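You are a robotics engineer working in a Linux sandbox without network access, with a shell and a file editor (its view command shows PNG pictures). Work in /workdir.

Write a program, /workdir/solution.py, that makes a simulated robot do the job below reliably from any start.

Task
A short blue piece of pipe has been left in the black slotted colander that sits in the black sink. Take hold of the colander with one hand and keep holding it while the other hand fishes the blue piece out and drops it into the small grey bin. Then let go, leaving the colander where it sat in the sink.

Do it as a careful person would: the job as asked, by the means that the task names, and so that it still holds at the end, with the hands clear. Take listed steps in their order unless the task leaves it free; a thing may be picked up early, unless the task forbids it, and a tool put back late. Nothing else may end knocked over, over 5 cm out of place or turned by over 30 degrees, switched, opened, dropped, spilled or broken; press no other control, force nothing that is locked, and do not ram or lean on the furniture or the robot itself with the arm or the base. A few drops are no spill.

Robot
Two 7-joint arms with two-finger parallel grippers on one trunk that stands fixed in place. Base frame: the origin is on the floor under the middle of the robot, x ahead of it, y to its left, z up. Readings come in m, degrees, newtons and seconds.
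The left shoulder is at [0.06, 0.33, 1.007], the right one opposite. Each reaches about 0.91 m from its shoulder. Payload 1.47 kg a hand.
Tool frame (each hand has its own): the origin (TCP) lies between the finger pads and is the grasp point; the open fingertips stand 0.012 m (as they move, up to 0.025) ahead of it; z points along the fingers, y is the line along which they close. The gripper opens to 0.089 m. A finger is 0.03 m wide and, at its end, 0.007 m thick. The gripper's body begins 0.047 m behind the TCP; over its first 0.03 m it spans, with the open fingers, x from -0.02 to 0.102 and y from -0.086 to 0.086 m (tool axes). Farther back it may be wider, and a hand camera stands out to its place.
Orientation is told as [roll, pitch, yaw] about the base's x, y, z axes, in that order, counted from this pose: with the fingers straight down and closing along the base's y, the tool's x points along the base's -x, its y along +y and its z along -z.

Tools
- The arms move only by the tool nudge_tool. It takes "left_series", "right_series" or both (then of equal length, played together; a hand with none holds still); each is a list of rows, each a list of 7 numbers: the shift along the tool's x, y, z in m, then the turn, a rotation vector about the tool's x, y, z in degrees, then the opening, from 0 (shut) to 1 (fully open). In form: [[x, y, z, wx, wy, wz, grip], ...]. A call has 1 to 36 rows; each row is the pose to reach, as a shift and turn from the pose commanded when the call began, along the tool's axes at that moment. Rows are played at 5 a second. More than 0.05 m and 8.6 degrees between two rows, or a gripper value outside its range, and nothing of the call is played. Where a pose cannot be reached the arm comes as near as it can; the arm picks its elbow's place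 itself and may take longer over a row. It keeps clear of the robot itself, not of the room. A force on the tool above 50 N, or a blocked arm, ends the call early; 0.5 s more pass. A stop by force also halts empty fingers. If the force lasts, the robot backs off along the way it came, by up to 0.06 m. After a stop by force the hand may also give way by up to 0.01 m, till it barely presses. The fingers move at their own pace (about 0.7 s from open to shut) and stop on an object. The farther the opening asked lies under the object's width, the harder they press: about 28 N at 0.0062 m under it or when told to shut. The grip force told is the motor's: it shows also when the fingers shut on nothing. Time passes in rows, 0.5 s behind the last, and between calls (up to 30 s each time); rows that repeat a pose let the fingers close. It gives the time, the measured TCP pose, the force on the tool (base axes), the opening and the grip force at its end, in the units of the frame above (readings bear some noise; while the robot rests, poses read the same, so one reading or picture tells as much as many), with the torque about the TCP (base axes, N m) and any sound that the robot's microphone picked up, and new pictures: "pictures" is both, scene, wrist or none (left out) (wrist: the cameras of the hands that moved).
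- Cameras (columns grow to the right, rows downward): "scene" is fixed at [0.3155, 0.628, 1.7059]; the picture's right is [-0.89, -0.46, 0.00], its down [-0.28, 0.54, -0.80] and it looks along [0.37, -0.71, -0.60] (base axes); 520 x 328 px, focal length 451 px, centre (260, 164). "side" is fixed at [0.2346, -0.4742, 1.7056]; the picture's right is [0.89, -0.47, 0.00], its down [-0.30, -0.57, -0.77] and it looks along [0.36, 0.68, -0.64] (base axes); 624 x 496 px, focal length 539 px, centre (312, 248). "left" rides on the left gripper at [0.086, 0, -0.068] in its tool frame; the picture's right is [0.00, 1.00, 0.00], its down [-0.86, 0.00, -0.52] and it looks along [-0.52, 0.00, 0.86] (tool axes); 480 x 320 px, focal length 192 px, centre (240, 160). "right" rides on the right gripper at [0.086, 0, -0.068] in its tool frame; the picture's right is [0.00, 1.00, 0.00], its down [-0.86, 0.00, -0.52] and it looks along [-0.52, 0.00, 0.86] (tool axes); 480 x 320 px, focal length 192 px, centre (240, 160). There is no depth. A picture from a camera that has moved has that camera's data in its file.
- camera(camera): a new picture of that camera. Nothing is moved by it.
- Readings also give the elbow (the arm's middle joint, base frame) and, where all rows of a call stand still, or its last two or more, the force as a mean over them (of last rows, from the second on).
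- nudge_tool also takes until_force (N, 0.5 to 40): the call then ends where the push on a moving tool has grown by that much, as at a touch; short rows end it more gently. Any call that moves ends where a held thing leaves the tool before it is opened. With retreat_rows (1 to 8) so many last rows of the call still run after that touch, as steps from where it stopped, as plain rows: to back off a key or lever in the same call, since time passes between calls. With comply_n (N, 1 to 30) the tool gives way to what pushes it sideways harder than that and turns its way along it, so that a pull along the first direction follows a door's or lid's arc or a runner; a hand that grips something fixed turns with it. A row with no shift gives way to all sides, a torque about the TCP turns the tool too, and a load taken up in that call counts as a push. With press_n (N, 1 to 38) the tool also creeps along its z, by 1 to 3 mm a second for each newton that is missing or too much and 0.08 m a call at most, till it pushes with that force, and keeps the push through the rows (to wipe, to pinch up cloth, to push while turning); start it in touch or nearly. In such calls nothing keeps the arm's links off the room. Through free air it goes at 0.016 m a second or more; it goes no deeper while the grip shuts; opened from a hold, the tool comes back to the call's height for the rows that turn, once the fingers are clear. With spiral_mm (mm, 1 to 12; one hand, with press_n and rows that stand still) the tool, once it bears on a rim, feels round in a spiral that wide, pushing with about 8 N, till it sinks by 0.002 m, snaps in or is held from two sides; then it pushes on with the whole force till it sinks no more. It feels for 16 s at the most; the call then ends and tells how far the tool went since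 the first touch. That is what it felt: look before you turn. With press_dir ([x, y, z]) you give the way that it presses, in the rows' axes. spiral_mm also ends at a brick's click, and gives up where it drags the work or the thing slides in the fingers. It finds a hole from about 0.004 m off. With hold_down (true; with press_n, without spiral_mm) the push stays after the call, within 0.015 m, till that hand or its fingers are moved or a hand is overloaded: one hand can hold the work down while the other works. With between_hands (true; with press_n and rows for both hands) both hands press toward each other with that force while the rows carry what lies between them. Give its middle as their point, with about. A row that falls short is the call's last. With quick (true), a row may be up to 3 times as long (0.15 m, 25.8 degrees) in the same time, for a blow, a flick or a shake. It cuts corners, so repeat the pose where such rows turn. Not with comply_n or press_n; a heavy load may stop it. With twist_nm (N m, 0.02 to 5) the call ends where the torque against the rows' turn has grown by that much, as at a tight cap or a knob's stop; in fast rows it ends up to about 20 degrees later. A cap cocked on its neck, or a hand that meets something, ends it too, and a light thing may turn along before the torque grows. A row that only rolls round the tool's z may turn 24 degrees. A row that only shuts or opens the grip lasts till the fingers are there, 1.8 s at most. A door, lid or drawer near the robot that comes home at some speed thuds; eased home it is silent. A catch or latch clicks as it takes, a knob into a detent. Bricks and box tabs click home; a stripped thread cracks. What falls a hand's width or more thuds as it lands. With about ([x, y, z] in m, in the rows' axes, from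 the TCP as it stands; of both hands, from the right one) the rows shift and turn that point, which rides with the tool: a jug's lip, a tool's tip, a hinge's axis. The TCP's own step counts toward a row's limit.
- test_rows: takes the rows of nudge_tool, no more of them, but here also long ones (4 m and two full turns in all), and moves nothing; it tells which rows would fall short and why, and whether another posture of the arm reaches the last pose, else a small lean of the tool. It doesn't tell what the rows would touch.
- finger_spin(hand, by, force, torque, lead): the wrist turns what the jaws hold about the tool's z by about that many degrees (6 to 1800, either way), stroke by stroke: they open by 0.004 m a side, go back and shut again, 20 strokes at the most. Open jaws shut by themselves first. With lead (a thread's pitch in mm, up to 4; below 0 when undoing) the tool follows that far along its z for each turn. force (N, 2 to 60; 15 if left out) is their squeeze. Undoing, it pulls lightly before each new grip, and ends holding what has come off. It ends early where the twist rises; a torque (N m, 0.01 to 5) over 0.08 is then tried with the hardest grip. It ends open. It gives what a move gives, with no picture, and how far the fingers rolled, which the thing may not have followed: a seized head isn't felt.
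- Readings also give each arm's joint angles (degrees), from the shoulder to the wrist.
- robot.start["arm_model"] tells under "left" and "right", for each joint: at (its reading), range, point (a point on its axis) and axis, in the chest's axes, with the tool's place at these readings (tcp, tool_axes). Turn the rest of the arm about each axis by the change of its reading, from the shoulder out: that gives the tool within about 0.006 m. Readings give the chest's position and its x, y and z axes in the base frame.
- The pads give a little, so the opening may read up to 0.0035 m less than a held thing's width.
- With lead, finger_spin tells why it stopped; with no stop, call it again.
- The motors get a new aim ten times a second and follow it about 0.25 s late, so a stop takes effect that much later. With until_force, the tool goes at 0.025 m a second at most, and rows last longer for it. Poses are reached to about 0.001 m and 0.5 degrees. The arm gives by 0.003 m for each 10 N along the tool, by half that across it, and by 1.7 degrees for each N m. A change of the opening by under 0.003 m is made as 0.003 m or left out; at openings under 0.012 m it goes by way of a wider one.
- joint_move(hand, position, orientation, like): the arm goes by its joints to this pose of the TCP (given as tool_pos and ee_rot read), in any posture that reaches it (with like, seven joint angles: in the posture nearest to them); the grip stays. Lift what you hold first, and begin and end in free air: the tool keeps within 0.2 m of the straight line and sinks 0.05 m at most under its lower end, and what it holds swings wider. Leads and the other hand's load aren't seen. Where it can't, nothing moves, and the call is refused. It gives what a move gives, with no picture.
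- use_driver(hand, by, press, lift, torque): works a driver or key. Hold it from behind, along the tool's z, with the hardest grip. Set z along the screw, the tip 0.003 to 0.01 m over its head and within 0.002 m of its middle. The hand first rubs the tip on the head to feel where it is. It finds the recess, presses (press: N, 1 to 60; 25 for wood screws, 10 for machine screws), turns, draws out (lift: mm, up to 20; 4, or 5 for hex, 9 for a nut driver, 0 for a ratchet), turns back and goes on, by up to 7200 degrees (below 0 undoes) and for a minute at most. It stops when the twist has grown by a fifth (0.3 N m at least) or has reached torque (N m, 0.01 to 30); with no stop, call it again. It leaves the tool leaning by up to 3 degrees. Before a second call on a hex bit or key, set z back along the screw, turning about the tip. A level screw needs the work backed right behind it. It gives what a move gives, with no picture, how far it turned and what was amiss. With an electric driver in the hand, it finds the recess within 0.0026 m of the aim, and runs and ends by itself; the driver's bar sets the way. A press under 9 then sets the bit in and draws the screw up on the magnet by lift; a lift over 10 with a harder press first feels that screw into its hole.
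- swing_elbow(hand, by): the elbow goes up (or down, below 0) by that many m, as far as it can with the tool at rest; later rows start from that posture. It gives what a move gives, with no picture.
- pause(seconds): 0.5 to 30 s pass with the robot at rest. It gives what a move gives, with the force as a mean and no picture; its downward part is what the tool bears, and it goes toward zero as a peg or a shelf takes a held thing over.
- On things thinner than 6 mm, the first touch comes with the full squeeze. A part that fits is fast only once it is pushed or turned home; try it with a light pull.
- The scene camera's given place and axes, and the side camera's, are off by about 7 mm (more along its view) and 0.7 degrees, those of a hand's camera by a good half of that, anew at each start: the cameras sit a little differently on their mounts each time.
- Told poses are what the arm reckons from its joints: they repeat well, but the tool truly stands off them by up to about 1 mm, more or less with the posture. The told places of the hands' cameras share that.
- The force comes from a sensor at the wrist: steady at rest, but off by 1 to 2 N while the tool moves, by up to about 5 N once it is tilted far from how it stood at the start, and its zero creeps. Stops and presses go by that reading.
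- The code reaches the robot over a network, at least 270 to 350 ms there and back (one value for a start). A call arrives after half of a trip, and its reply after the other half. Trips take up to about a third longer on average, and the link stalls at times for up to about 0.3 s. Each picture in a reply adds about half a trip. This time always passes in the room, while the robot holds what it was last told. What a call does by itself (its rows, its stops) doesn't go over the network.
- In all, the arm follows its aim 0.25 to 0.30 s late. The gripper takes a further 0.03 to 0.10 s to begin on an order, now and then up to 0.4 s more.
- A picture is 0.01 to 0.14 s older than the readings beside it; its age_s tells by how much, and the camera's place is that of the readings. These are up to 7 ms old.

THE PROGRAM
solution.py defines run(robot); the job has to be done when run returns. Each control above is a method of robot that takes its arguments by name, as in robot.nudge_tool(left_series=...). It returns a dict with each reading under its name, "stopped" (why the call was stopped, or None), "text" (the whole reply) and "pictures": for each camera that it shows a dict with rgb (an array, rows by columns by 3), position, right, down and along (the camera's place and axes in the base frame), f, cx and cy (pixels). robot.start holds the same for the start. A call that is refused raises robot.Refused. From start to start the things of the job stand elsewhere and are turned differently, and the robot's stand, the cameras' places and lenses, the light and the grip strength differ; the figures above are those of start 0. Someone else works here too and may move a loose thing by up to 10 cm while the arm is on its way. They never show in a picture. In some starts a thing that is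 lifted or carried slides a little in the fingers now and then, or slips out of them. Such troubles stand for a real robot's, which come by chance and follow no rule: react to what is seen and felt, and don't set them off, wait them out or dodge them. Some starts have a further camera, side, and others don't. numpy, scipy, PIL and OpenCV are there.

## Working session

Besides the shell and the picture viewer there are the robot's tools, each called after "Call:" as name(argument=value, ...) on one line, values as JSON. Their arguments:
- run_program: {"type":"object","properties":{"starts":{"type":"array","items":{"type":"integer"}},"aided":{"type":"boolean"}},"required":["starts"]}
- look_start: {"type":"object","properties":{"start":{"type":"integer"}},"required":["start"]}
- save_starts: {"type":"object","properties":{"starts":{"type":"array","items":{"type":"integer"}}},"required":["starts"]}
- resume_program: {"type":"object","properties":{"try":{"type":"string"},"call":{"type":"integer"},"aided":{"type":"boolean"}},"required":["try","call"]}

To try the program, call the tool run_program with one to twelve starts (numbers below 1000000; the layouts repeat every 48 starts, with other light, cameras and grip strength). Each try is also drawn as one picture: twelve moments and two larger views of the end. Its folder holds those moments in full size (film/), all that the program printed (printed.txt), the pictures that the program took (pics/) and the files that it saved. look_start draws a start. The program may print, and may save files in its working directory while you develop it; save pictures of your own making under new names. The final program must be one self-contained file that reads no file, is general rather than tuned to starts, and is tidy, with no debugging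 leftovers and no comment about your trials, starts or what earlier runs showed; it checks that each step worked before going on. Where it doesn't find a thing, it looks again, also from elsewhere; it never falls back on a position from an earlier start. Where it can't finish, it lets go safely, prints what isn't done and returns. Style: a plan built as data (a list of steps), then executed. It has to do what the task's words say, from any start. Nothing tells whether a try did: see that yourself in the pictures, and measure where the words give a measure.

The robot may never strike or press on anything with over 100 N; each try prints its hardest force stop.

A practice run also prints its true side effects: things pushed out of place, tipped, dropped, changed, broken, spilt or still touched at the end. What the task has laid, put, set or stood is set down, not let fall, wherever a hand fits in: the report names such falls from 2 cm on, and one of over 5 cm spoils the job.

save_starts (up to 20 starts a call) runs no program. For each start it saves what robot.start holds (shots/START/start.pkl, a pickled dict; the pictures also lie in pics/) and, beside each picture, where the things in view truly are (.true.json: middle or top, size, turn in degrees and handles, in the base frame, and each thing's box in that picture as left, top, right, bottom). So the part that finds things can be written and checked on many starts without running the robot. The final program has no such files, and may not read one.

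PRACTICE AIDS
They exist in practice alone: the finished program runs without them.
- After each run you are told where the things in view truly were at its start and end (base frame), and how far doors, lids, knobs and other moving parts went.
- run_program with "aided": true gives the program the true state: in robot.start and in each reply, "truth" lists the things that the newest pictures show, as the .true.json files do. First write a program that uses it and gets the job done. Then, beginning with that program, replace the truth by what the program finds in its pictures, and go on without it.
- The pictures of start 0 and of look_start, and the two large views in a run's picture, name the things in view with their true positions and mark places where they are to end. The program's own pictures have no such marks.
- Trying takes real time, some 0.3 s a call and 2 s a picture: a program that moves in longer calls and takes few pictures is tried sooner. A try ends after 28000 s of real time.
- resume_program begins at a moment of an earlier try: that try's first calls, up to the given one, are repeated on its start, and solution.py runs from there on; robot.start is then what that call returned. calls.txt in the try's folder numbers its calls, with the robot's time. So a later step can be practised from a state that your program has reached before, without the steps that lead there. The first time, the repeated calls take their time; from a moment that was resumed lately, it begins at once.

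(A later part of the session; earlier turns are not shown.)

```bash
cd /workdir && cat src/p4.py
```

```text
# ------------------------------------------------------------------------------- the job

# Paces, in metres a row.
TRAVEL, CARRY, NEAR, CREEP, FEEL = 0.035, 0.025, 0.015, 0.005, 0.002
TURN_PER_ROW, ROWS_PER_CALL = 7.0, 24
VIEW_OPENING = 0.064

# Scores from which a thing counts as seen, and the cost from which a grip counts as awkward.
SURE, LIKELY = 0.62, 0.45
AWKWARD_GRIP = 1.2

# How much better than in the colander a blue spot has to fit before it is taken for the pipe.
DOUBT = {"colander": 0.0, "bin": 0.1, "sink": 0.25, "flange": 0.25, "bench": 0.2}

# Where both hands go, from where they stood at first, for another look at the room: shift, yaw.
LOOKOUTS = [((-0.04, 0.0, 0.03), 0), ((0.0, 0.0, 0.03), 30), ((0.0, 0.0, 0.03), -30), ((0.05, 0.0, 0.03), 0)]

# Spots that are looked over, in the sink's frame, when the pipe has got away.
HIDING_PLACES = [(0.13, 0.03, SINK_FLOOR), (-0.06, 0.13, SINK_FLOOR), (0.15, 0.26, BENCH_TOP),
                 (-0.2, 0.26, BENCH_TOP), (-0.06, -0.12, SINK_FLOOR)]


class Setback(Exception):
    """A step did not work."""


@dataclass
class Sighting:
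    """The pipe's pose, how well that fits the picture, and what it lies on."""
    pose: np.ndarray
    fit: float
    on: str


class Job:
    """The robot, what it knows of the room, and the steps of the job."""

    def __init__(self, robot):
        self.robot, self.room = robot, Room()
        self.arms = {side: Arm(side, robot.start) for side in ("left", "right")}
        pictures = robot.start["pictures"]
        self.mounts = {side: mount_error(pictures[side], arm.tool) for side, arm in self.arms.items()}
        self.fixed_cameras = [camera for camera in pictures if camera not in self.arms]
        self.first_poses = {arm: arm.tool for arm in self.arms.values()}
        self.lookouts = itertools.cycle(LOOKOUTS)
        self.sink_views = []
        self.fisher, self.holder = self.arms.values()
        self.exits = {}             # for a hand that is down among things, the way back out
        self.pipe = None            # the latest sighting of the pipe
        self.load = None            # the pipe's pose in the tool frame while it is held
        self.failed_grips = 0       # in a row
        self.release_opening = None
        self.drop = None            # the hand's poses over the bin and down in it
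        self.colander_sat = None    # the colander's pose when it was first taken hold of

    # Moving

    def nudge(self, arm, rows, **stops):
        """Plays the rows with the arm's opening, and tells why they were stopped, if they were."""
        rows = np.c_[rows, np.full(len(rows), min(arm.opening / FULL_OPENING, 1.0))]
        reply = self.robot.nudge_tool(**{f"{arm.side}_series": rows.tolist()}, **stops)
        for each in self.arms.values():
            each.read(reply)
        return reply["stopped"]

    def set_jaws(self, arm, opening):
        arm.opening = opening
        self.nudge(arm, np.zeros((2, 6)))

    def glide(self, arm, path, pace, **stops):
        """Follows a finely sampled path at a pace (m a row), starting and ending gently."""
        lengths = np.linalg.norm(np.diff(path[:, :3, 3], axis=0), axis=1)
        angles = np.linalg.norm(to_rotvec(path[:-1, :3, :3].swapaxes(1, 2) @ path[1:, :3, :3]), axis=1)
        progress = np.r_[0, np.cumsum(np.maximum(lengths / pace, np.degrees(angles) / TURN_PER_ROW))]
        marks = np.linspace(0, progress[-1], int(progress[-1] / ROWS_PER_CALL) + 2)
        for first, last in zip(marks, marks[1:]):
            count = np.arange(1, int(last - first) + 4)
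            speeds = np.minimum(np.minimum(count, count[::-1]), 3)
            wanted = first + (last - first) * np.cumsum(speeds) / speeds.sum()
            indices = np.round(np.interp(wanted, progress, np.arange(len(path)))).astype(int)
            steps = np.linalg.inv(arm.tool) @ path[indices]
            stopped = self.nudge(arm, np.c_[steps[:, :3, 3], np.degrees(to_rotvec(steps[:, :3, :3]))], **stops)
            if stopped:
                return stopped
        return None

    def straight(self, arm, goal, pace=NEAR, **stops):
        return self.glide(arm, between(arm.tool, goal, np.linspace(0, 1, 201)), pace, **stops)

    def reach_in(self, arm, entry, goal, force, pace=CREEP):
        """Feels the way down to a goal, and tells why it stopped short, if it did."""
        self.exits[arm] = entry
        return self.straight(arm, goal, pace, until_force=force)

    def back_out(self, arm, pace=NEAR):
        """Takes a hand that is down among things back up the way it came."""
        if arm in self.exits:
            stopped = self.straight(arm, self.exits[arm], pace)
            if stopped:
                raise Setback(f"the {arm.side} hand was stopped on its way up: {stopped}")
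            del self.exits[arm]

    def planner(self, arm):
        other = next(each for each in self.arms.values() if each is not arm)
        return Planner(self.room, arm, other, self.load if arm is self.fisher else None)

    def travel(self, arm, options):
        """Takes the hand to the entry of the best option that a clear path leads to."""
        self.back_out(arm)
        planner, loaded = self.planner(arm), arm is self.fisher and self.load is not None
        ranked, _, long_way = planner.rank(options)
        for i in (i for i in (0, 1, 2, 5, 12, 30) if i < len(ranked)):
            option = ranked[i]
            path = planner.route(option, long_way[i])
            if path is not None:
                break
        else:
            raise Setback(f"the {arm.side} hand has no clear way there")
        if not loaded and abs(arm.opening - option.opening) > 0.002:
            self.set_jaws(arm, option.opening)
        stopped = self.glide(arm, path, CARRY if loaded else TRAVEL)
        if stopped or not near(arm.tool, option.entry, 0.01, 5):
            raise Setback(f"the {arm.side} hand did not get there: {stopped or 'it fell short'}")
        return option

    def let_go(self, arm, opening, pace=NEAR):
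        held = arm.width
        self.set_jaws(arm, opening)
        if arm.width < min(held, opening - 0.008) + 0.004:
            raise Setback(f"the {arm.side} fingers did not open")
        if arm is self.fisher:
            self.load = None
        self.back_out(arm, pace)

    # Looking

    def views(self, *cameras):
        """New pictures, with the parts that the arms cover left out."""
        views = []
        for camera in cameras:
            picture = self.robot.camera(camera=camera)["pictures"][camera]
            view = View(picture, 1.0 if camera in self.arms else FIXED_CAMERA_WEIGHT)
            if camera in self.arms:
                view.position += self.arms[camera].tool[:3, :3] @ self.mounts[camera]
            for arm in self.arms.values():
                for balls in (finger_balls(arm.width, -1), finger_balls(arm.width, 1), PALM_BALLS[:10]):
                    view.hide(place(arm.tool, balls[:, :3]), balls[:, 3] + 0.002)
                centres, radii = arm.balls(arm.joints, PALM_BALLS[10:12])
                for i in range(len(centres) - 1):
                    view.hide(centres[i:i + 2], radii[i:i + 2])
            if self.load is not None:
                balls = pipe_balls(self.fisher.tool @ self.load)
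                view.hide(balls[:, :3], balls[:, 3] + 0.003)
            views.append(view)
        return views

    def hover(self, arm, target, distance=0.30, tried=()):
        """Brings a hand's camera over a point, away from the views already tried."""
        options = ways_to_see(self.room, target, distance, VIEW_OPENING)
        eyes = place(options.goal, CAMERA_AT[None])[:, 0]
        for earlier in tried:
            options.cost += 0.6 * np.exp(-((eyes - earlier.position) ** 2).sum(1) / 0.07 ** 2)
        self.travel(arm, options)

    def look_down_on(self, arm, target, tried, distance=0.30):
        self.hover(arm, target, distance, tried)
        return self.views(arm.side)[0]

    def looks_at(self, arm, target, distance=0.30):
        """Views of a point: from where the hand is, then from up to three other places."""
        tried = self.views(arm.side)
        yield tried[-1]
        for _ in range(3):
            tried.append(self.look_down_on(arm, target, tried, distance))
            yield tried[-1]

    def see_sink(self, views):
        """The sink is fixed, so the earlier views of it count along with these."""
        self.sink_views += views
        found, score = locate(self.sink_views, SINK_LOOK, BEFORE_THE_ROBOT, np.eye(4))
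        if score > SURE:
            faces_robot = found[:3, 1] @ found[:3, 3] < 0
            self.room.sink = found if faces_robot else found @ flat_pose(0, 0, 180)
        return score > SURE

    def see_colander(self, views, least=SURE, last_seen=None):
        found, score = locate(views, COLANDER_LOOK, IN_THE_SINK, self.room.sink, last_seen)
        if score > least:
            self.room.colander = found
        return score > least

    def see_bin(self, views, look=SHADED_BIN_LOOK):
        room = self.room
        found, score = locate(views, look, BEFORE_THE_SINK, room.sink, room.bin, room.sink)
        if score > SURE:
            room.bin = found
        return score > SURE

    def see_pipe(self, views, least=0.35):
        """Notes the best sighting of the pipe in the views, and tells whether there was one."""
        sightings = []
        for view in views:
            for name, (height, area) in self.room.surfaces(view).items():
                for spot in blue_spots(view, area, height):
                    found, fit = fit_pipe(view, area, spot)
                    sightings.append(Sighting(found, fit - DOUBT[name], name))
        best = max(sightings, key=lambda sighting: sighting.fit, default=None)
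        self.pipe = best if best and best.fit > least else None
        return self.pipe is not None

    # What is known

    def holds_colander(self):
        arm = self.holder
        return arm.opening == 0 and 0.0015 < arm.width < 0.009 and arm.squeeze > 5

    def holds_pipe(self):
        return self.fisher.opening == 0 and self.fisher.width > 0.012

    def pipe_in_bin(self):
        return self.pipe is not None and self.pipe.on == "bin"

    def pipe_taken(self):
        return self.holds_pipe() or self.pipe_in_bin()

    def hold_taken(self):
        return self.holds_colander() or self.pipe_in_bin()

    def colander_in_place(self):
        return self.colander_sat is None or near(self.colander_sat, self.room.colander, 0.02, 10)

    def check_both_grips(self):
        if not self.holds_pipe():
            raise Setback("the pipe slipped out of the fingers")
        if not self.holds_colander():
            raise Setback("the colander slipped out of the fingers")

    # Steps

    def find_things(self):
        """Finds them from afar, and gives the fishing to the arm that is nearer the colander."""
        views = self.views(*self.arms, *self.fixed_cameras)
        if not (self.see_sink(views) and self.see_colander(views, LIKELY) and self.see_bin(views, BIN_LOOK)):
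            shift, yaw = next(self.lookouts)
            for arm, first in self.first_poses.items():
                self.straight(arm, pose(first[:3, 3] + shift, turn(Z, yaw) @ first[:3, :3]))
            raise Setback("they are not all in sight")
        self.fisher, self.holder = sorted(
            self.arms.values(), key=lambda arm: np.linalg.norm(arm.shoulder - self.room.colander_middle))

    def look_into_colander(self):
        """Finds the colander's rim afresh from close by."""
        tried = []
        for _ in range(3):
            tried.append(self.look_down_on(self.fisher, self.room.colander_middle, tried))
            self.see_sink(tried[-1:])
            if self.see_colander(tried[-1:]) or (len(tried) > 1 and self.see_colander(tried, LIKELY)):
                return
        raise Setback("its rim is not in sight")

    def find_pipe(self):
        """Looks from where the hand is, then from over each place where the pipe could lie."""
        arm, room = self.fisher, self.room
        self.back_out(arm)
        if arm.opening == 0:
            self.let_go(arm, VIEW_OPENING)
        tried = self.views(arm.side)
        if self.see_pipe(tried):
            return
        spots = [room.colander_middle, room.bin_middle, room.colander_middle, *place(room.sink, HIDING_PLACES)]
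        if self.see_pipe(tried + self.views(self.holder.side, *self.fixed_cameras), least=0.1):
            spots.insert(0, self.pipe.pose[:3, 3])
        for spot in spots:
            try:
                tried.append(self.look_down_on(arm, spot, tried))
            except Setback:
                continue
            if self.see_pipe(tried[-1:]):
                return
        raise Setback("it is nowhere in sight")

    def holds_that_leave_room(self):
        """Ways to hold the colander, each with the cost of fishing and dropping beside it."""
        room = self.room
        holds, hold_joints, _ = Planner(room, self.holder).rank(ways_to_hold(room.colander))
        holds, load, work = holds[:60], self.load, []
        if load is None:
            work.append(Planner(room, self.fisher).rank(ways_to_pick(self.pipe.pose)))
            load = pose(0.01 * Z, np.eye(3))
        work.append(Planner(room, self.fisher, load=load).rank(
            ways_to_drop(room.bin_middle, SHALLOW_RISE, load, 0.042)))
        holds.cost[:] = 0
        for options, joints, _ in work:
            fisher = self.fisher.balls(joints[:100], hand_balls(VIEW_OPENING))
            for i in range(len(holds)):
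                gaps = spacing(*fisher, *self.holder.balls(hold_joints[i, 1], hand_balls(WALL))).min(1)
                holds.cost[i] += (options.cost[:100] + worry(gaps / 0.06)).min(initial=2.0)
        return holds.relative()

    def pinch_colander(self, holds):
        """Pinches its wall in one of these ways, after a last look with both hands' cameras."""
        arm, planned = self.holder, self.room.colander
        option = self.travel(arm, holds)
        seen = self.see_colander(self.views(*self.arms), LIKELY, planned)
        if not (seen and near(planned, self.room.colander, 0.012, 5)):
            raise Setback("it is not seen where it was before")
        correction = self.room.colander @ np.linalg.inv(planned)
        self.straight(arm, correction @ option.entry)
        if not self.reach_in(arm, correction @ option.entry, correction @ option.goal, force=7):
            self.set_jaws(arm, 0.0)
        if not self.holds_colander():
            self.release_colander()
            raise Setback("the fingers missed its wall")

    def take_hold(self):
        if self.holder.opening == 0:
            self.release_colander()
        self.pinch_colander(self.holds_that_leave_room())
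        if self.colander_sat is None:
            self.colander_sat = self.room.colander

    def pipe_lies_well(self):
        if self.pipe_taken() or self.pipe.on != "colander":
            return True
        grips = self.planner(self.fisher).rank(ways_to_pick(self.pipe.pose))[0]
        return grips.cost.min(initial=np.inf) < AWKWARD_GRIP / max(self.failed_grips, 1)

    def rake_pipe(self):
        """Strokes the pipe toward the colander's middle until it can be gripped."""
        arm = self.fisher
        for _ in range(3):
            ways = turn(Z, yaw_of(self.pipe.pose) + np.arange(0, 360, 90)) @ X
            lengths = np.minimum(ways @ (self.room.colander_middle - self.pipe.pose[:3, 3]), 0.055)
            for i in (i for i in (0, 2, 1, 3) if lengths[i] > 0.02):
                stroke = lengths[i] * ways[i]
                options = self.planner(arm).with_room_for(ways_to_rake(self.pipe.pose, stroke), stroke)
                if len(options):
                    break
            else:
                return
            option = self.travel(arm, options)
            self.exits[arm] = option.entry
            self.straight(arm, between(option.entry, option.goal, (0.8,))[0])
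            on_top = self.reach_in(arm, option.entry, option.goal, force=3, pace=FEEL) and i in (0, 2)
            press = {"press_n": 5, "press_dir": (-arm.tool[2, :3]).tolist()} if on_top else {}
            self.straight(arm, shifted(arm.tool, stroke), CREEP, until_force=10 if on_top else 6, **press)
            self.straight(arm, shifted(arm.tool, 0.02 * Z), CREEP)
            self.find_pipe()
            if self.pipe_lies_well():
                return

    def corrected(self, option, planned):
        """The entry and goal of a grip, moved to where the pipe is seen now. Where a wall hides
        it from the hand's camera, the last sighting stands."""
        view, last = self.views(self.fisher.side)[0], self.pipe
        if self.see_pipe([view]):
            self.pipe.pose = aligned(self.pipe.pose, planned)
        elif share_in_sight(view, self.room.surfaces(view)[last.on][1], last.pose) < 0.75:
            self.pipe = last
        if self.pipe is None or not near(planned, self.pipe.pose, 0.008, 12):
            raise Setback("it is not seen where it was before")
        return self.pipe.pose @ np.linalg.inv(planned) @ np.array([option.entry, option.goal])

    def grip_pipe(self):
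        """Goes down to the pipe, correcting the aim on the way, and shuts the fingers on it."""
        arm, planned = self.fisher, self.pipe.pose
        self.failed_grips += 1
        option = self.travel(arm, ways_to_pick(planned))
        entry, goal = self.corrected(option, planned)
        self.exits[arm] = entry
        self.straight(arm, between(entry, goal, (0.7,))[0])
        entry, goal = self.corrected(option, planned)
        self.reach_in(arm, entry, goal, force=6)
        self.set_jaws(arm, 0.0)
        if not self.holds_pipe():
            self.let_go(arm, option.opening)
            raise Setback("the fingers missed it")
        self.failed_grips = 0
        self.load, self.release_opening = np.linalg.inv(arm.tool) @ self.pipe.pose, option.opening

    def lift_pipe(self):
        self.check_both_grips()
        self.back_out(self.fisher)
        self.check_both_grips()

    def carry_pipe(self):
        arm, planned = self.fisher, self.room.bin
        option = self.travel(arm, ways_to_drop(self.room.bin_middle, SHALLOW_RISE, self.load, self.release_opening))
        self.check_both_grips()
        if not (self.see_bin(self.views(arm.side, *self.fixed_cameras)) and near(planned, self.room.bin, 0.015, 10)):
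            raise Setback("the bin is not seen where it was before")
        self.drop = shifted(np.array([option.entry, option.goal]), self.room.bin[:3, 3] - planned[:3, 3])

    def drop_pipe(self):
        """Lowers the pipe to just over the bin's floor and opens the fingers there."""
        arm, planned = self.fisher, self.room.bin
        self.reach_in(arm, *self.drop, force=6)
        self.check_both_grips()
        if self.see_bin(self.views(arm.side)) and not near(planned, self.room.bin, 0.02, 15):
            raise Setback("the bin is seen elsewhere")
        if arm.tool[2, 3] > self.drop[1, 2, 3] + 0.025:
            raise Setback("something is in the way")
        self.let_go(arm, self.release_opening)
        self.check_pipe_in_bin()

    def check_pipe_in_bin(self):
        looks = self.looks_at(self.fisher, self.room.bin_middle)
        if not any(self.see_bin([view]) and self.see_pipe([view]) and self.pipe_in_bin() for view in looks):
            raise Setback("the pipe is not to be seen in the bin")

    def put_colander_back(self):
        """Slides it to where it sat, eased off the sink's floor, by a hold that suits both places."""
        arm, sat, shares = self.holder, self.colander_sat, np.linspace(0, 1, 201)
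        if not self.holds_colander():
            holds = Planner(replace(self.room, colander=sat), arm).rank(ways_to_hold(sat))[0].relative()
            away = self.room.colander @ np.linalg.inv(sat)
            self.pinch_colander(replace(holds, entry=away @ holds.entry, goal=away @ holds.goal))
        level = between(arm.tool, sat @ np.linalg.inv(self.room.colander) @ arm.tool, shares)
        stopped = self.glide(arm, shifted(level, np.outer(np.sin(np.pi * shares), 0.004 * Z)), CREEP, until_force=10)
        self.exits[arm] = shifted(arm.tool, HOLD_RISE * Z)
        if stopped or not self.holds_colander():
            raise Setback(stopped or "it slipped out of the fingers")
        self.room.colander = sat

    def release_colander(self):
        self.let_go(self.holder, HOLD_OPENING, CREEP)

    def stand_clear(self):
        """Raises the hands to where one sees the colander and the other the bin."""
        self.hover(self.holder, self.room.colander_middle, 0.36)
        self.hover(self.fisher, self.room.bin_middle)

    def check_colander(self):
        looks = self.looks_at(self.holder, self.room.colander_middle, 0.36)
        if not any(self.see_colander([view], SURE, self.colander_sat) for view in looks):
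            raise Setback("its rim is not in sight")
        if not self.colander_in_place():
            raise Setback("it is seen elsewhere")

    def give_up(self):
        """Lays the pipe back into the colander, if it is held, and frees both hands."""
        arm = self.fisher
        with contextlib.suppress(Setback, self.robot.Refused):
            if self.holds_pipe():
                option = self.travel(arm, ways_to_drop(self.room.colander_middle, DEEP_RISE, self.load,
                                                       self.release_opening))
                self.reach_in(arm, option.entry, option.goal, force=6)
                self.let_go(arm, self.release_opening)
            self.back_out(arm)
        with contextlib.suppress(Setback, self.robot.Refused):
            self.release_colander()


@dataclass(frozen=True)
class Step:
    """What a step is for, the method that does it, the step to go back to if it fails, how
    often it may fail, and when it is not needed."""
    aim: str
    action: Callable
    back_to: Callable
    tries: int = 4
    unless: Callable = None


PLAN = [
    Step("find the sink, the colander and the bin", Job.find_things, Job.find_things, tries=5),
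    Step("look into the colander", Job.look_into_colander, Job.look_into_colander, tries=2, unless=Job.pipe_taken),
    Step("find the pipe", Job.find_pipe, Job.find_pipe, tries=2, unless=Job.holds_pipe),
    Step("take hold of the colander", Job.take_hold, Job.look_into_colander, unless=Job.hold_taken),
    Step("rake the pipe away from the walls", Job.rake_pipe, Job.find_pipe, unless=Job.pipe_lies_well),
    Step("grip the pipe", Job.grip_pipe, Job.find_pipe, tries=10, unless=Job.pipe_taken),
    Step("lift the pipe out", Job.lift_pipe, Job.find_pipe, tries=6, unless=Job.pipe_in_bin),
    Step("carry the pipe to the bin", Job.carry_pipe, Job.find_pipe, tries=8, unless=Job.pipe_in_bin),
    Step("drop the pipe into the bin", Job.drop_pipe, Job.find_pipe, tries=6, unless=Job.pipe_in_bin),
    Step("put the colander back", Job.put_colander_back, Job.release_colander, unless=Job.colander_in_place),
    Step("let go of the colander", Job.release_colander, Job.release_colander),
    Step("move the hands clear", Job.stand_clear, Job.stand_clear, tries=2),
    Step("confirm that the pipe is in the bin", Job.check_pipe_in_bin, Job.find_pipe, tries=2),
    Step("confirm that the colander is in its place", Job.check_colander, Job.put_colander_back),
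]


def run(robot):
    job, failures, index = Job(robot), collections.Counter(), 0
    while index < len(PLAN):
        step = PLAN[index]
        try:
            if not (step.unless and step.unless(job)):
                step.action(job)
            index += 1
        except (Setback, robot.Refused) as trouble:
            print(f"Could not {step.aim}: {trouble}.")
            failures[step] += 1
            if failures[step] == step.tries:
                job.give_up()
                print("Not done: " + "; ".join(step.aim for step in PLAN[index:]) + ".")
                return
            index = [step.action for step in PLAN].index(step.back_to)
    print("Done: the pipe is in the bin and the colander is where it sat.")
```

```bash
cd /workdir && cat src/p3.py
```

```text
# ---------------------------------------------------------------------- grasps and paths

HOLD_OPENING, HOLD_DEPTH, HOLD_RISE = 0.028, 0.012, 0.045
DEEP_RISE, SHALLOW_RISE, PICK_GAP = 0.150, 0.085, 0.0025
LEAST_MARGIN = 0.2


@dataclass
class Room:
    """Where the sink, the colander and the bin were last seen."""
    sink: np.ndarray = None
    colander: np.ndarray = None
    bin: np.ndarray = None

    @property
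    def colander_middle(self):
        return self.colander[:3, 3] + COLANDER_FLOOR * Z

    @property
    def bin_middle(self):
        return self.bin[:3, 3] + BIN_FLOOR * Z

    def distance(self, points, floors=True):
        """How far the points are from the nearest thing; floors tells for which of them the floors
        count. The back of the sink and of the bench, where other things stand, is taken as solid."""
        z, own = points[..., 2], local(self.sink, points)
        mouth, body = SINK_MOUTH.outside(own), SINK_BODY.outside(own)
        colander = COLANDER_RIM.outside(local(self.colander, points))
        floor = np.minimum(prism(body, z, BENCH_TOP, COLANDER_FLOOR), prism(BENCH.outside(own), z, 0.0, BENCH_TOP))
        return np.minimum.reduce([
            np.where(floors, floor, np.inf),
            prism(np.maximum(SINK_FLANGE.outside(own), -mouth), z, SINK_FLANGE.z - 0.012, SINK_FLANGE.z),
            prism(np.maximum(body, -mouth), z, BENCH_TOP, SINK_BODY.z),
            prism(np.abs(colander) - WALL / 2, z, SINK_FLOOR, COLANDER_RIM.z),
            prism(np.abs(BIN_RIM.outside(local(self.bin, points))) - WALL / 2, z, BENCH_TOP, BIN_RIM.z),
            prism(np.maximum(own[..., 1] + 0.085, np.maximum(mouth, -colander)), z, SINK_FLOOR, 1.165),
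            prism(own[..., 1] - 0.06, z, BENCH_TOP, 1.03),
            np.minimum(own[..., 0] - SIDE_WALL - SIDE_WALL_SKEW * own[..., 1], CABINET - own[..., 0]),
            np.minimum(np.hypot(points[..., 0], points[..., 1]) - TRUNK_RADIUS, z - STAND_TOP)])

    def surfaces(self, view):
        """By name, the surfaces on which the pipe could lie: each one's height and the area of
        the picture that shows it. Outlines without a name stand for outer walls, which hide."""
        outlines = (
            ("colander", COLANDER_FLOOR, COLANDER_RIM, self.colander),
            (None, None, replace(COLANDER_RIM, z=COLANDER_FLOOR), self.colander),
            ("sink", SINK_FLOOR, SINK_MOUTH, self.sink),
            ("flange", SINK_FLANGE.z, SINK_FLANGE, self.sink),
            (None, None, replace(SINK_BODY, z=SINK_FLOOR), self.sink),
            ("bin", BIN_FLOOR, BIN_RIM, self.bin),
            (None, None, BIN_FOOT, self.bin),
            (None, None, BENCH, self.sink @ flat_pose(0, 0.06 - BENCH.half_y, 0)),
            ("bench", BENCH_TOP, BENCH, self.sink))
        surfaces, covered = {}, np.zeros(view.seen.shape, bool)
        for name, height, outline, frame in outlines:
            under_camera = name is None or view.position[2] > height + PIPE_LENGTH
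            area = view.through(outline, frame) & ~covered & under_camera
            covered |= area
            if name:
                floor = replace(outline.grown(0.02), z=height + PIPE_RADIUS)
                surfaces[name] = height, area & view.through(floor, frame)
        return surfaces


@dataclass
class Options:
    """Ways to do one thing with a hand: the free pose where each straight approach begins,
    its goal, the jaws' opening on the way, and a cost."""
    entry: np.ndarray
    goal: np.ndarray
    opening: np.ndarray
    cost: np.ndarray

    def __len__(self):
        return len(self.cost)

    def __getitem__(self, index):
        return Options(self.entry[index], self.goal[index], self.opening[index], self.cost[index])

    def relative(self):
        """The same options, with their costs counted from the cheapest one."""
        return replace(self, cost=self.cost - self.cost.min(initial=np.inf))

    @staticmethod
    def from_above(goals, rise, opening, cost):
        return Options(shifted(goals, np.multiply.outer(rise, Z)), goals, np.full(len(goals), opening),
                       np.zeros(len(goals)) + cost)

    @staticmethod
    def join(parts):
        return Options(*(np.concatenate([getattr(part, name) for part in parts])
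                         for name in ("entry", "goal", "opening", "cost")))


def worry(margins):
    """The cost of a margin, told as a share of the margin that is wanted."""
    return np.exp(-4 * np.maximum(margins, -1)) + np.maximum(-margins, 0) * 100


def lowest(rotations, balls):
    """How far under the TCP the balls reach at these orientations (below 0)."""
    return (rotations[:, 2] @ balls[:, :3].T - balls[:, 3]).min(1)


def ways_to_hold(colander):
    """Pinches of the colander's walls, with the hand leaning along the wall."""
    parts = []
    for side in (0, 90, 180, 270):
        half, depth = np.roll((COLANDER_RIM.half_x, COLANDER_RIM.half_y), side // 90)
        along, lean, flip = grid(np.linspace(-1, 1, 9) * (half - 0.04), range(-65, 66, 5), (0, 180))
        rotations = turn(Y, lean) @ turn(Z, flip) @ FINGERS_DOWN
        tips = np.outer(along, X) + (0, depth, COLANDER_RIM.z - HOLD_DEPTH)
        goals = colander @ flat_pose(0, 0, side) @ pose(tips - tip_ahead(WALL) * rotations[..., 2], rotations)
        parts.append(Options.from_above(goals, HOLD_RISE, HOLD_OPENING, 0.0))
    return Options.join(parts)


def ways_to_pick(pipe):
    """Grips on the pipe, whose frame has x along it: across it, or by its ends."""
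    upright = abs(pipe[2, 0]) > 0.7
    floor = pipe[2, 3] - (PIPE_LENGTH / 2 if upright else PIPE_RADIUS)
    rise = DEEP_RISE if abs(floor - COLANDER_FLOOR) < 0.02 else SHALLOW_RISE
    across = np.add.outer((0, 180), (-24, -12, 0, 12, 24)).ravel()
    by_ends = np.add.outer((90, 270), (-8, 0, 8)).ravel()
    if upright:
        grips = [(2 * PIPE_RADIUS, 0.042, range(0, 360, 15), (-10, 0, 10), 0.0)]
    else:
        grips = [(2 * PIPE_RADIUS, 0.042, across, (-14, -7, 0, 7, 14), 0.0),
                 (2 * PIPE_RADIUS, 0.032, (-8, 0, 8, 172, 180, 188), (-20, -14, -7, 0, 7, 14, 20), 0.25),
                 (PIPE_LENGTH, 0.064, by_ends, (-5, 0, 5), 0.05),
                 (PIPE_LENGTH, 0.056, (90, 270), (-10, -5, 0, 5, 10), 0.3)]
    parts = []
    for width, opening, yaws, rolls, cost in grips:
        yaw, lean, roll, offset = grid(yaws, range(-54, 55, 6), rolls, (-0.012, -0.006, 0, 0.006, 0.012))
        rotations = turn(Z, yaw_of(pipe) + yaw) @ turn(Y, lean) @ turn(X, roll) @ FINGERS_DOWN
        under = lowest(rotations, np.vstack([hand_balls(width), hand_balls(opening)]))
        middle = pipe[:3, 3] - offset[:, None] * rotations[..., 0]
        ahead = np.maximum((middle[:, 2] + under - floor - PICK_GAP) / rotations[:, 2, 2],
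                           tip_ahead(width) - 0.014)
        goals = pose(middle - ahead[:, None] * rotations[..., 2], rotations)
        skew = 0 if upright else np.abs((yaw + 45) % 90 - 45)
        cost += (worry((tip_ahead(width) - ahead + 0.001) / 0.007) + (skew / 70) ** 2
                 + (roll / 70) ** 2 + (offset / 0.015) ** 4)
        parts.append(Options.from_above(goals, rise, opening, cost))
    return Options.join(parts)


def ways_to_rake(pipe, stroke):
    """Places for the shut fingertips from which a level stroke takes the pipe along: behind it
    or, for a stroke along its length, also on top of it."""
    way = stroke / np.linalg.norm(stroke)
    low, top = COLANDER_FLOOR + 0.006, COLANDER_FLOOR + 2 * PIPE_RADIUS - 0.004
    if abs(way @ pipe[:3, 0]) > 0.7:
        spots = ((PIPE_LENGTH / 2 + 0.01, low, 0.0), (0.012, top, 0.1), (0.0, top, 0.15), (-0.01, top, 0.3))
    else:
        spots = ((PIPE_RADIUS + 0.01, low, 0.0), (PIPE_RADIUS + 0.003, low, 0.3))
    toward, lean, twist = grid(range(0, 360, 10), range(10, 61, 10), range(0, 360, 30))
    rotations, fingers = leaning(toward, lean, twist), np.vstack([finger_balls(0.0, -1), finger_balls(0.0, 1)])
    undersides = fingers[:, :3] @ rotations.swapaxes(1, 2) - np.outer(fingers[:, 3], Z)
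    shares = np.exp(-undersides[..., 2:] / 0.002)
    touch = (undersides * shares).sum(1) / shares.sum(1)
    return Options.join([
        Options.from_above(pose(np.r_[pipe[:2, 3], height] - behind * way - touch, rotations),
                           DEEP_RISE, 0.0, cost + (lean / 200) ** 2)
        for behind, height, cost in spots])


def pipe_balls(pipe):
    centres = place(pipe, np.outer((-1, 0, 1), X) * (PIPE_LENGTH / 2 - 0.007))
    return np.c_[centres, np.full(3, PIPE_RADIUS + 0.002)]


def leaning(toward, lean, twist):
    """Orientations with the fingers down, the wrist tipped toward a compass direction."""
    return turn(Z, toward) @ turn(Y, lean) @ turn(Z, twist) @ FINGERS_DOWN


def ways_to_drop(spot, rise, held, opening):
    """Poses that have the pipe (held: its pose in the tool frame) just over a spot on a floor,
    the lower and the more level the better."""
    toward, lean, twist, height = grid(range(0, 360, 15), (10, 20, 30, 40, 50), range(0, 360, 30),
                                       (0.005, 0.014, 0.024))
    rotations = leaning(toward, lean, twist)
    under = lowest(rotations, np.vstack([hand_balls(opening), pipe_balls(held)]))
    positions = spot - rotations @ held[:3, 3]
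    positions[:, 2] = spot[2] + height - under
    pipes = pose(positions, rotations) @ held
    fall, steepness = pipes[:, 2, 3] - PIPE_RADIUS - spot[2], pipes[:, 2, 0]
    return Options.from_above(pose(positions, rotations), rise - height, opening,
                              (fall / 0.045) ** 2 + 0.4 * steepness ** 4 + (lean / 200) ** 2)


def ways_to_see(room, target, distance, opening):
    """Poses from which the hand's camera looks down on a point, with nothing in between."""
    toward, slope, twist, off_centre = grid(range(0, 360, 30), (4, 14, 26), range(0, 360, 20), (0, 14, 28))
    sight = leaning(toward, slope, twist)
    rotations = sight @ turn(Y, CAMERA_LEAN - off_centre)
    eyes = target - distance * sight[..., 2]
    goals = pose(eyes - rotations @ CAMERA_AT, rotations)
    line = target + np.linspace(0.15, 1, 18)[:, None] * (eyes - target)[:, None]
    cost = (worry(room.distance(line, floors=False).min(1) / 0.02) + worry(room.distance(goals[:, :3, 3]) / 0.1)
            + (slope / 60) ** 2 + (off_centre / 100) ** 2)
    return Options.from_above(goals, 0.0, opening, cost)


def curves(first, last, long_way, bends, shares):
    """Smooth paths between two poses. The tool's z swings the short way and the tool twists
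    about it, the short or the long way; three sine waves (bends) are laid over that."""
    axis = np.cross(first[:3, 2], last[..., :3, 2])
    angle = np.arccos(np.clip(last[..., :3, 2] @ first[:3, 2], -1, 1))
    swing = axis / np.sinc(angle / np.pi)[..., None]
    rest = (from_rotvec(swing) @ first[:3, :3]).swapaxes(-1, -2) @ last[..., :3, :3]
    twist = np.degrees(np.arctan2(rest[..., 1, 0], rest[..., 0, 0]))
    twist = twist - np.copysign(360, twist) * long_way
    waves = np.sin(np.pi * np.outer(shares, (1, 2, 3))) @ bends
    positions = first[:3, 3] + shares[:, None] * (last[..., None, :3, 3] - first[:3, 3]) + waves[..., :3]
    rotations = (from_rotvec(waves[..., 3:]) @ from_rotvec(shares[:, None] * swing[..., None, :])
                 @ first[:3, :3] @ turn(Z, twist[..., None] * shares))
    return pose(positions, rotations)


class Planner:
    """Chooses among options and finds paths for one arm, clear of the room and of the other arm."""

    def __init__(self, room, arm, other=None, load=None):
        self.room, self.arm = room, arm
        self.other = other and other.balls(other.joints, hand_balls(other.width))
        self.load = np.zeros((0, 4)) if load is None else pipe_balls(load)
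        self.random = np.random.default_rng(0)

    def hand(self, opening):
        return np.vstack([self.load, hand_balls(opening)])

    def hand_margin(self, poses, opening, floors=False):
        """The hand's margin to the room. The fingers may come nearer than the palm, and may
        touch a floor unless floors is set."""
        hand = self.hand(opening)
        gaps = self.room.distance(place(poses, hand[:, :3]), floors | (hand[:, 2] < -0.06)) - hand[:, 3]
        return (gaps / np.interp(hand[:, 2], (-0.2, -0.07, 0.0), (0.04, 0.022, 0.014))).min(-1)

    def arm_margins(self, joints, misses, opening):
        """Margins of the links to the room, of the arm to itself and to the other arm, of the
        joints, and of reach."""
        centres, radii = self.arm.balls(joints, self.hand(opening))
        links, lower = len(LINK_BALLS), np.flatnonzero(BELOW_WRIST)
        margins = [
            (self.room.distance(centres[..., 2:links, :]) - radii[2:links]).min(-1) / 0.07,
            spacing(centres[..., -2:, :], radii[-2:], centres[..., lower, :], radii[lower]) / 0.04,
            self.arm.spare_angle(joints) / 20, 2 - misses / 0.004]
        if self.other:
            margins.append(spacing(centres, radii, *self.other) / 0.06)
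        return np.stack(margins, -1)

    def hand_margins(self, options, poses):
        """The least margin of each option's hand at its poses (the last axis before the pose)."""
        margins = np.zeros(poses.shape[:-3])
        for opening in np.unique(options.opening):
            chosen = options.opening == opening
            margins[chosen] = self.hand_margin(poses[chosen], opening).min(-1)
        return margins

    def with_room_for(self, options, stroke):
        """The options whose hand and arm stay clear and in reach all through a stroke from the goal."""
        for shift in np.outer((1.0, 0.0, 0.5, 0.25, 0.75), stroke):
            poses = shifted(options.goal, shift)
            options = options[(self.hand_margins(options, poses[:, None]) > LEAST_MARGIN)
                              & (self.arm.spare_reach(poses) > 0.002)]
        options, joints, _ = self.rank(options)
        if not len(options):
            return options
        strokes = between(options.goal, shifted(options.goal, stroke), (0.25, 0.5, 0.75, 1.0))
        margins = np.c_[self.arm_margins(*self.arm.follow(strokes, joints[:, 1]), 0.0).min(1),
                        self.hand_margins(options, strokes)]
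        options.cost += worry(margins).sum(1)
        return options[margins.min(1) > LEAST_MARGIN].relative()

    def with_best_entries(self, options):
        """The options with each entry moved aside, and its wrist tipped toward the shoulder,
        as far as clearance and reach call for."""
        goals = options.goal[:, None]
        rise = options.entry[:, None, 2:3, 3] - goals[..., 2:3, 3]
        back = goals[..., :3, 2] / goals[..., 2:3, 2] - Z
        aside = np.vstack([np.zeros(3), turn(Z, np.arange(0, 360, 45)) @ X * 0.25])
        positions = goals[..., :3, 3] + rise * (Z + 0.5 * back + aside)
        axes = np.cross(Z, self.arm.shoulder - positions)
        axes /= np.linalg.norm(axes, axis=-1, keepdims=True)
        entries = pose(positions, goals[..., :3, :3])
        for _ in range(6):
            short = (self.arm.spare_reach(entries) < 0.015) & (rise[..., 0] > HOLD_RISE + 0.01)
            entries[short, :3, :3] = from_rotvec(np.radians(5) * axes[short]) @ entries[short, :3, :3]
        gaps = self.hand_margins(options, between(entries, goals, np.linspace(0, 1, 9)))
        gaps[self.arm.spare_reach(entries) < 0.002] = 0
        costs = worry(gaps) + worry(self.arm.spare_reach(entries) / 0.008) + 0.3 * (aside ** 2).sum(1)
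        best = np.arange(len(options)), costs.argmin(1)
        chosen = Options(entries[best], options.goal, options.opening, options.cost + costs[best])
        return chosen[gaps[best] > LEAST_MARGIN]

    def rank(self, options, keep=240):
        """The options that can be done, best first, with the arm's joints at entry and goal
        and whether the tool twists the long way to get there."""
        options = options[(self.arm.spare_reach(options.goal) > 0.002) & (options.cost < 1.0)]
        gaps = self.hand_margins(options, options.goal[:, None])
        order = np.argsort(options.cost + worry(gaps) + self.rough_cost(options))
        sweep = order[gaps[order] > LEAST_MARGIN][:keep]
        options = self.with_best_entries(options[sweep]) if len(sweep) else options[sweep]
        options, long_way = Options.join([options, options]), np.repeat((0, 1), len(options))
        if not len(options):
            return options, np.zeros((0, 2, 7)), long_way
        paths = np.hstack([curves(self.arm.tool, options.entry, long_way, np.zeros((3, 6)), np.linspace(0, 1, 15)[1:]),
                           between(options.entry, options.goal, (0.5, 1.0))])
        joints, misses = (a[:, (-3, -1)] for a in self.arm.follow(paths, self.arm.joints))
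        margins = self.arm_margins(joints, misses, options.opening.max()).min(1)
        options.cost = options.cost + worry(margins).sum(1) + 0.01 * np.abs(joints[:, 0] - self.arm.joints).sum(1)
        order = [i for i in np.argsort(options.cost) if margins[i].min() > LEAST_MARGIN]
        return options[order], joints[order], long_way[order]

    def rough_cost(self, options):
        """A quick guess at the arm's part of the cost: little reach to spare, the camera
        turned toward the shoulder, or the wrist near the other arm."""
        goals = options.goal
        outward = goals[:, :3, 3] - self.arm.shoulder
        facing = (goals[:, :3, 0] * outward).sum(1) / np.linalg.norm(outward, axis=1)
        cost = worry(self.arm.spare_reach(goals) / 0.015) + 0.3 * np.maximum(-facing, 0) ** 2
        if self.other:
            palm = PALM_BALLS[[0, 7, 11]]
            cost += worry(spacing(place(goals, palm[:, :3]), palm[:, 3], *self.other) / 0.08)
        return cost

    def route(self, option, long_way):
        """A path to the option's entry from which its goal is in reach, or None. Paths are
        drawn at random, again and again round the best ones so far."""
        shares = np.linspace(0, 1, 31)
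        approach = np.tile(between(option.entry, option.goal, (0.5, 1.0)), (80, 1, 1, 1))
        near_ends = np.clip(1.2 - 4 * np.minimum(shares, 1 - shares), 0, 1)
        leaving = np.clip(1.2 - 4 * np.r_[shares, 1, 1], 0, 1)[:, None]
        size = np.clip(gap(self.arm.tool, option.entry)[0], 0.1, 0.4)
        mean, spread = np.zeros((3, 6)), np.outer((1.0, 0.5, 0.25), (0.3 * size,) * 3 + (0.3,) * 3)
        best_cost, best_margin, best_bends = np.inf, 0.0, None
        for attempt in range(12):
            bends = mean + spread * self.random.standard_normal((len(approach), 3, 6))
            bends[0] = mean
            paths = curves(self.arm.tool, option.entry, long_way, bends, shares)
            joints, misses = self.arm.follow(np.hstack([paths, approach]), self.arm.joints)
            hand = self.hand_margin(paths, option.opening, floors=True) / (2.5 - 1.5 * near_ends)
            margins = np.dstack([self.arm_margins(joints, misses, option.opening), hand[:, [*range(31), -1, -1]]])
            margins += leaving * np.maximum(0.5 - margins[:, :1], 0)
            costs = (worry(margins).mean(1).sum(1) + worry(margins.min(1)).sum(1)
                     + 0.2 * np.linalg.norm(np.diff(paths[..., :3, 3], axis=1), axis=2).sum(1)
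                     + 0.02 * np.abs(np.diff(joints, axis=1)).sum((1, 2)))
            order = np.argsort(costs)
            if costs[order[0]] < best_cost:
                best_cost, best_margin, best_bends = costs[order[0]], margins[order[0]].min(), bends[order[0]]
            if attempt >= 4 and best_margin > 0.7:
                break
            mean, spread = bends[order[:10]].mean(0), 0.6 * bends[order[:10]].std(0) + 0.3 * spread
        if best_margin < LEAST_MARGIN:
            return None
        return curves(self.arm.tool, option.entry, long_way, best_bends, np.linspace(0, 1, 401))
```

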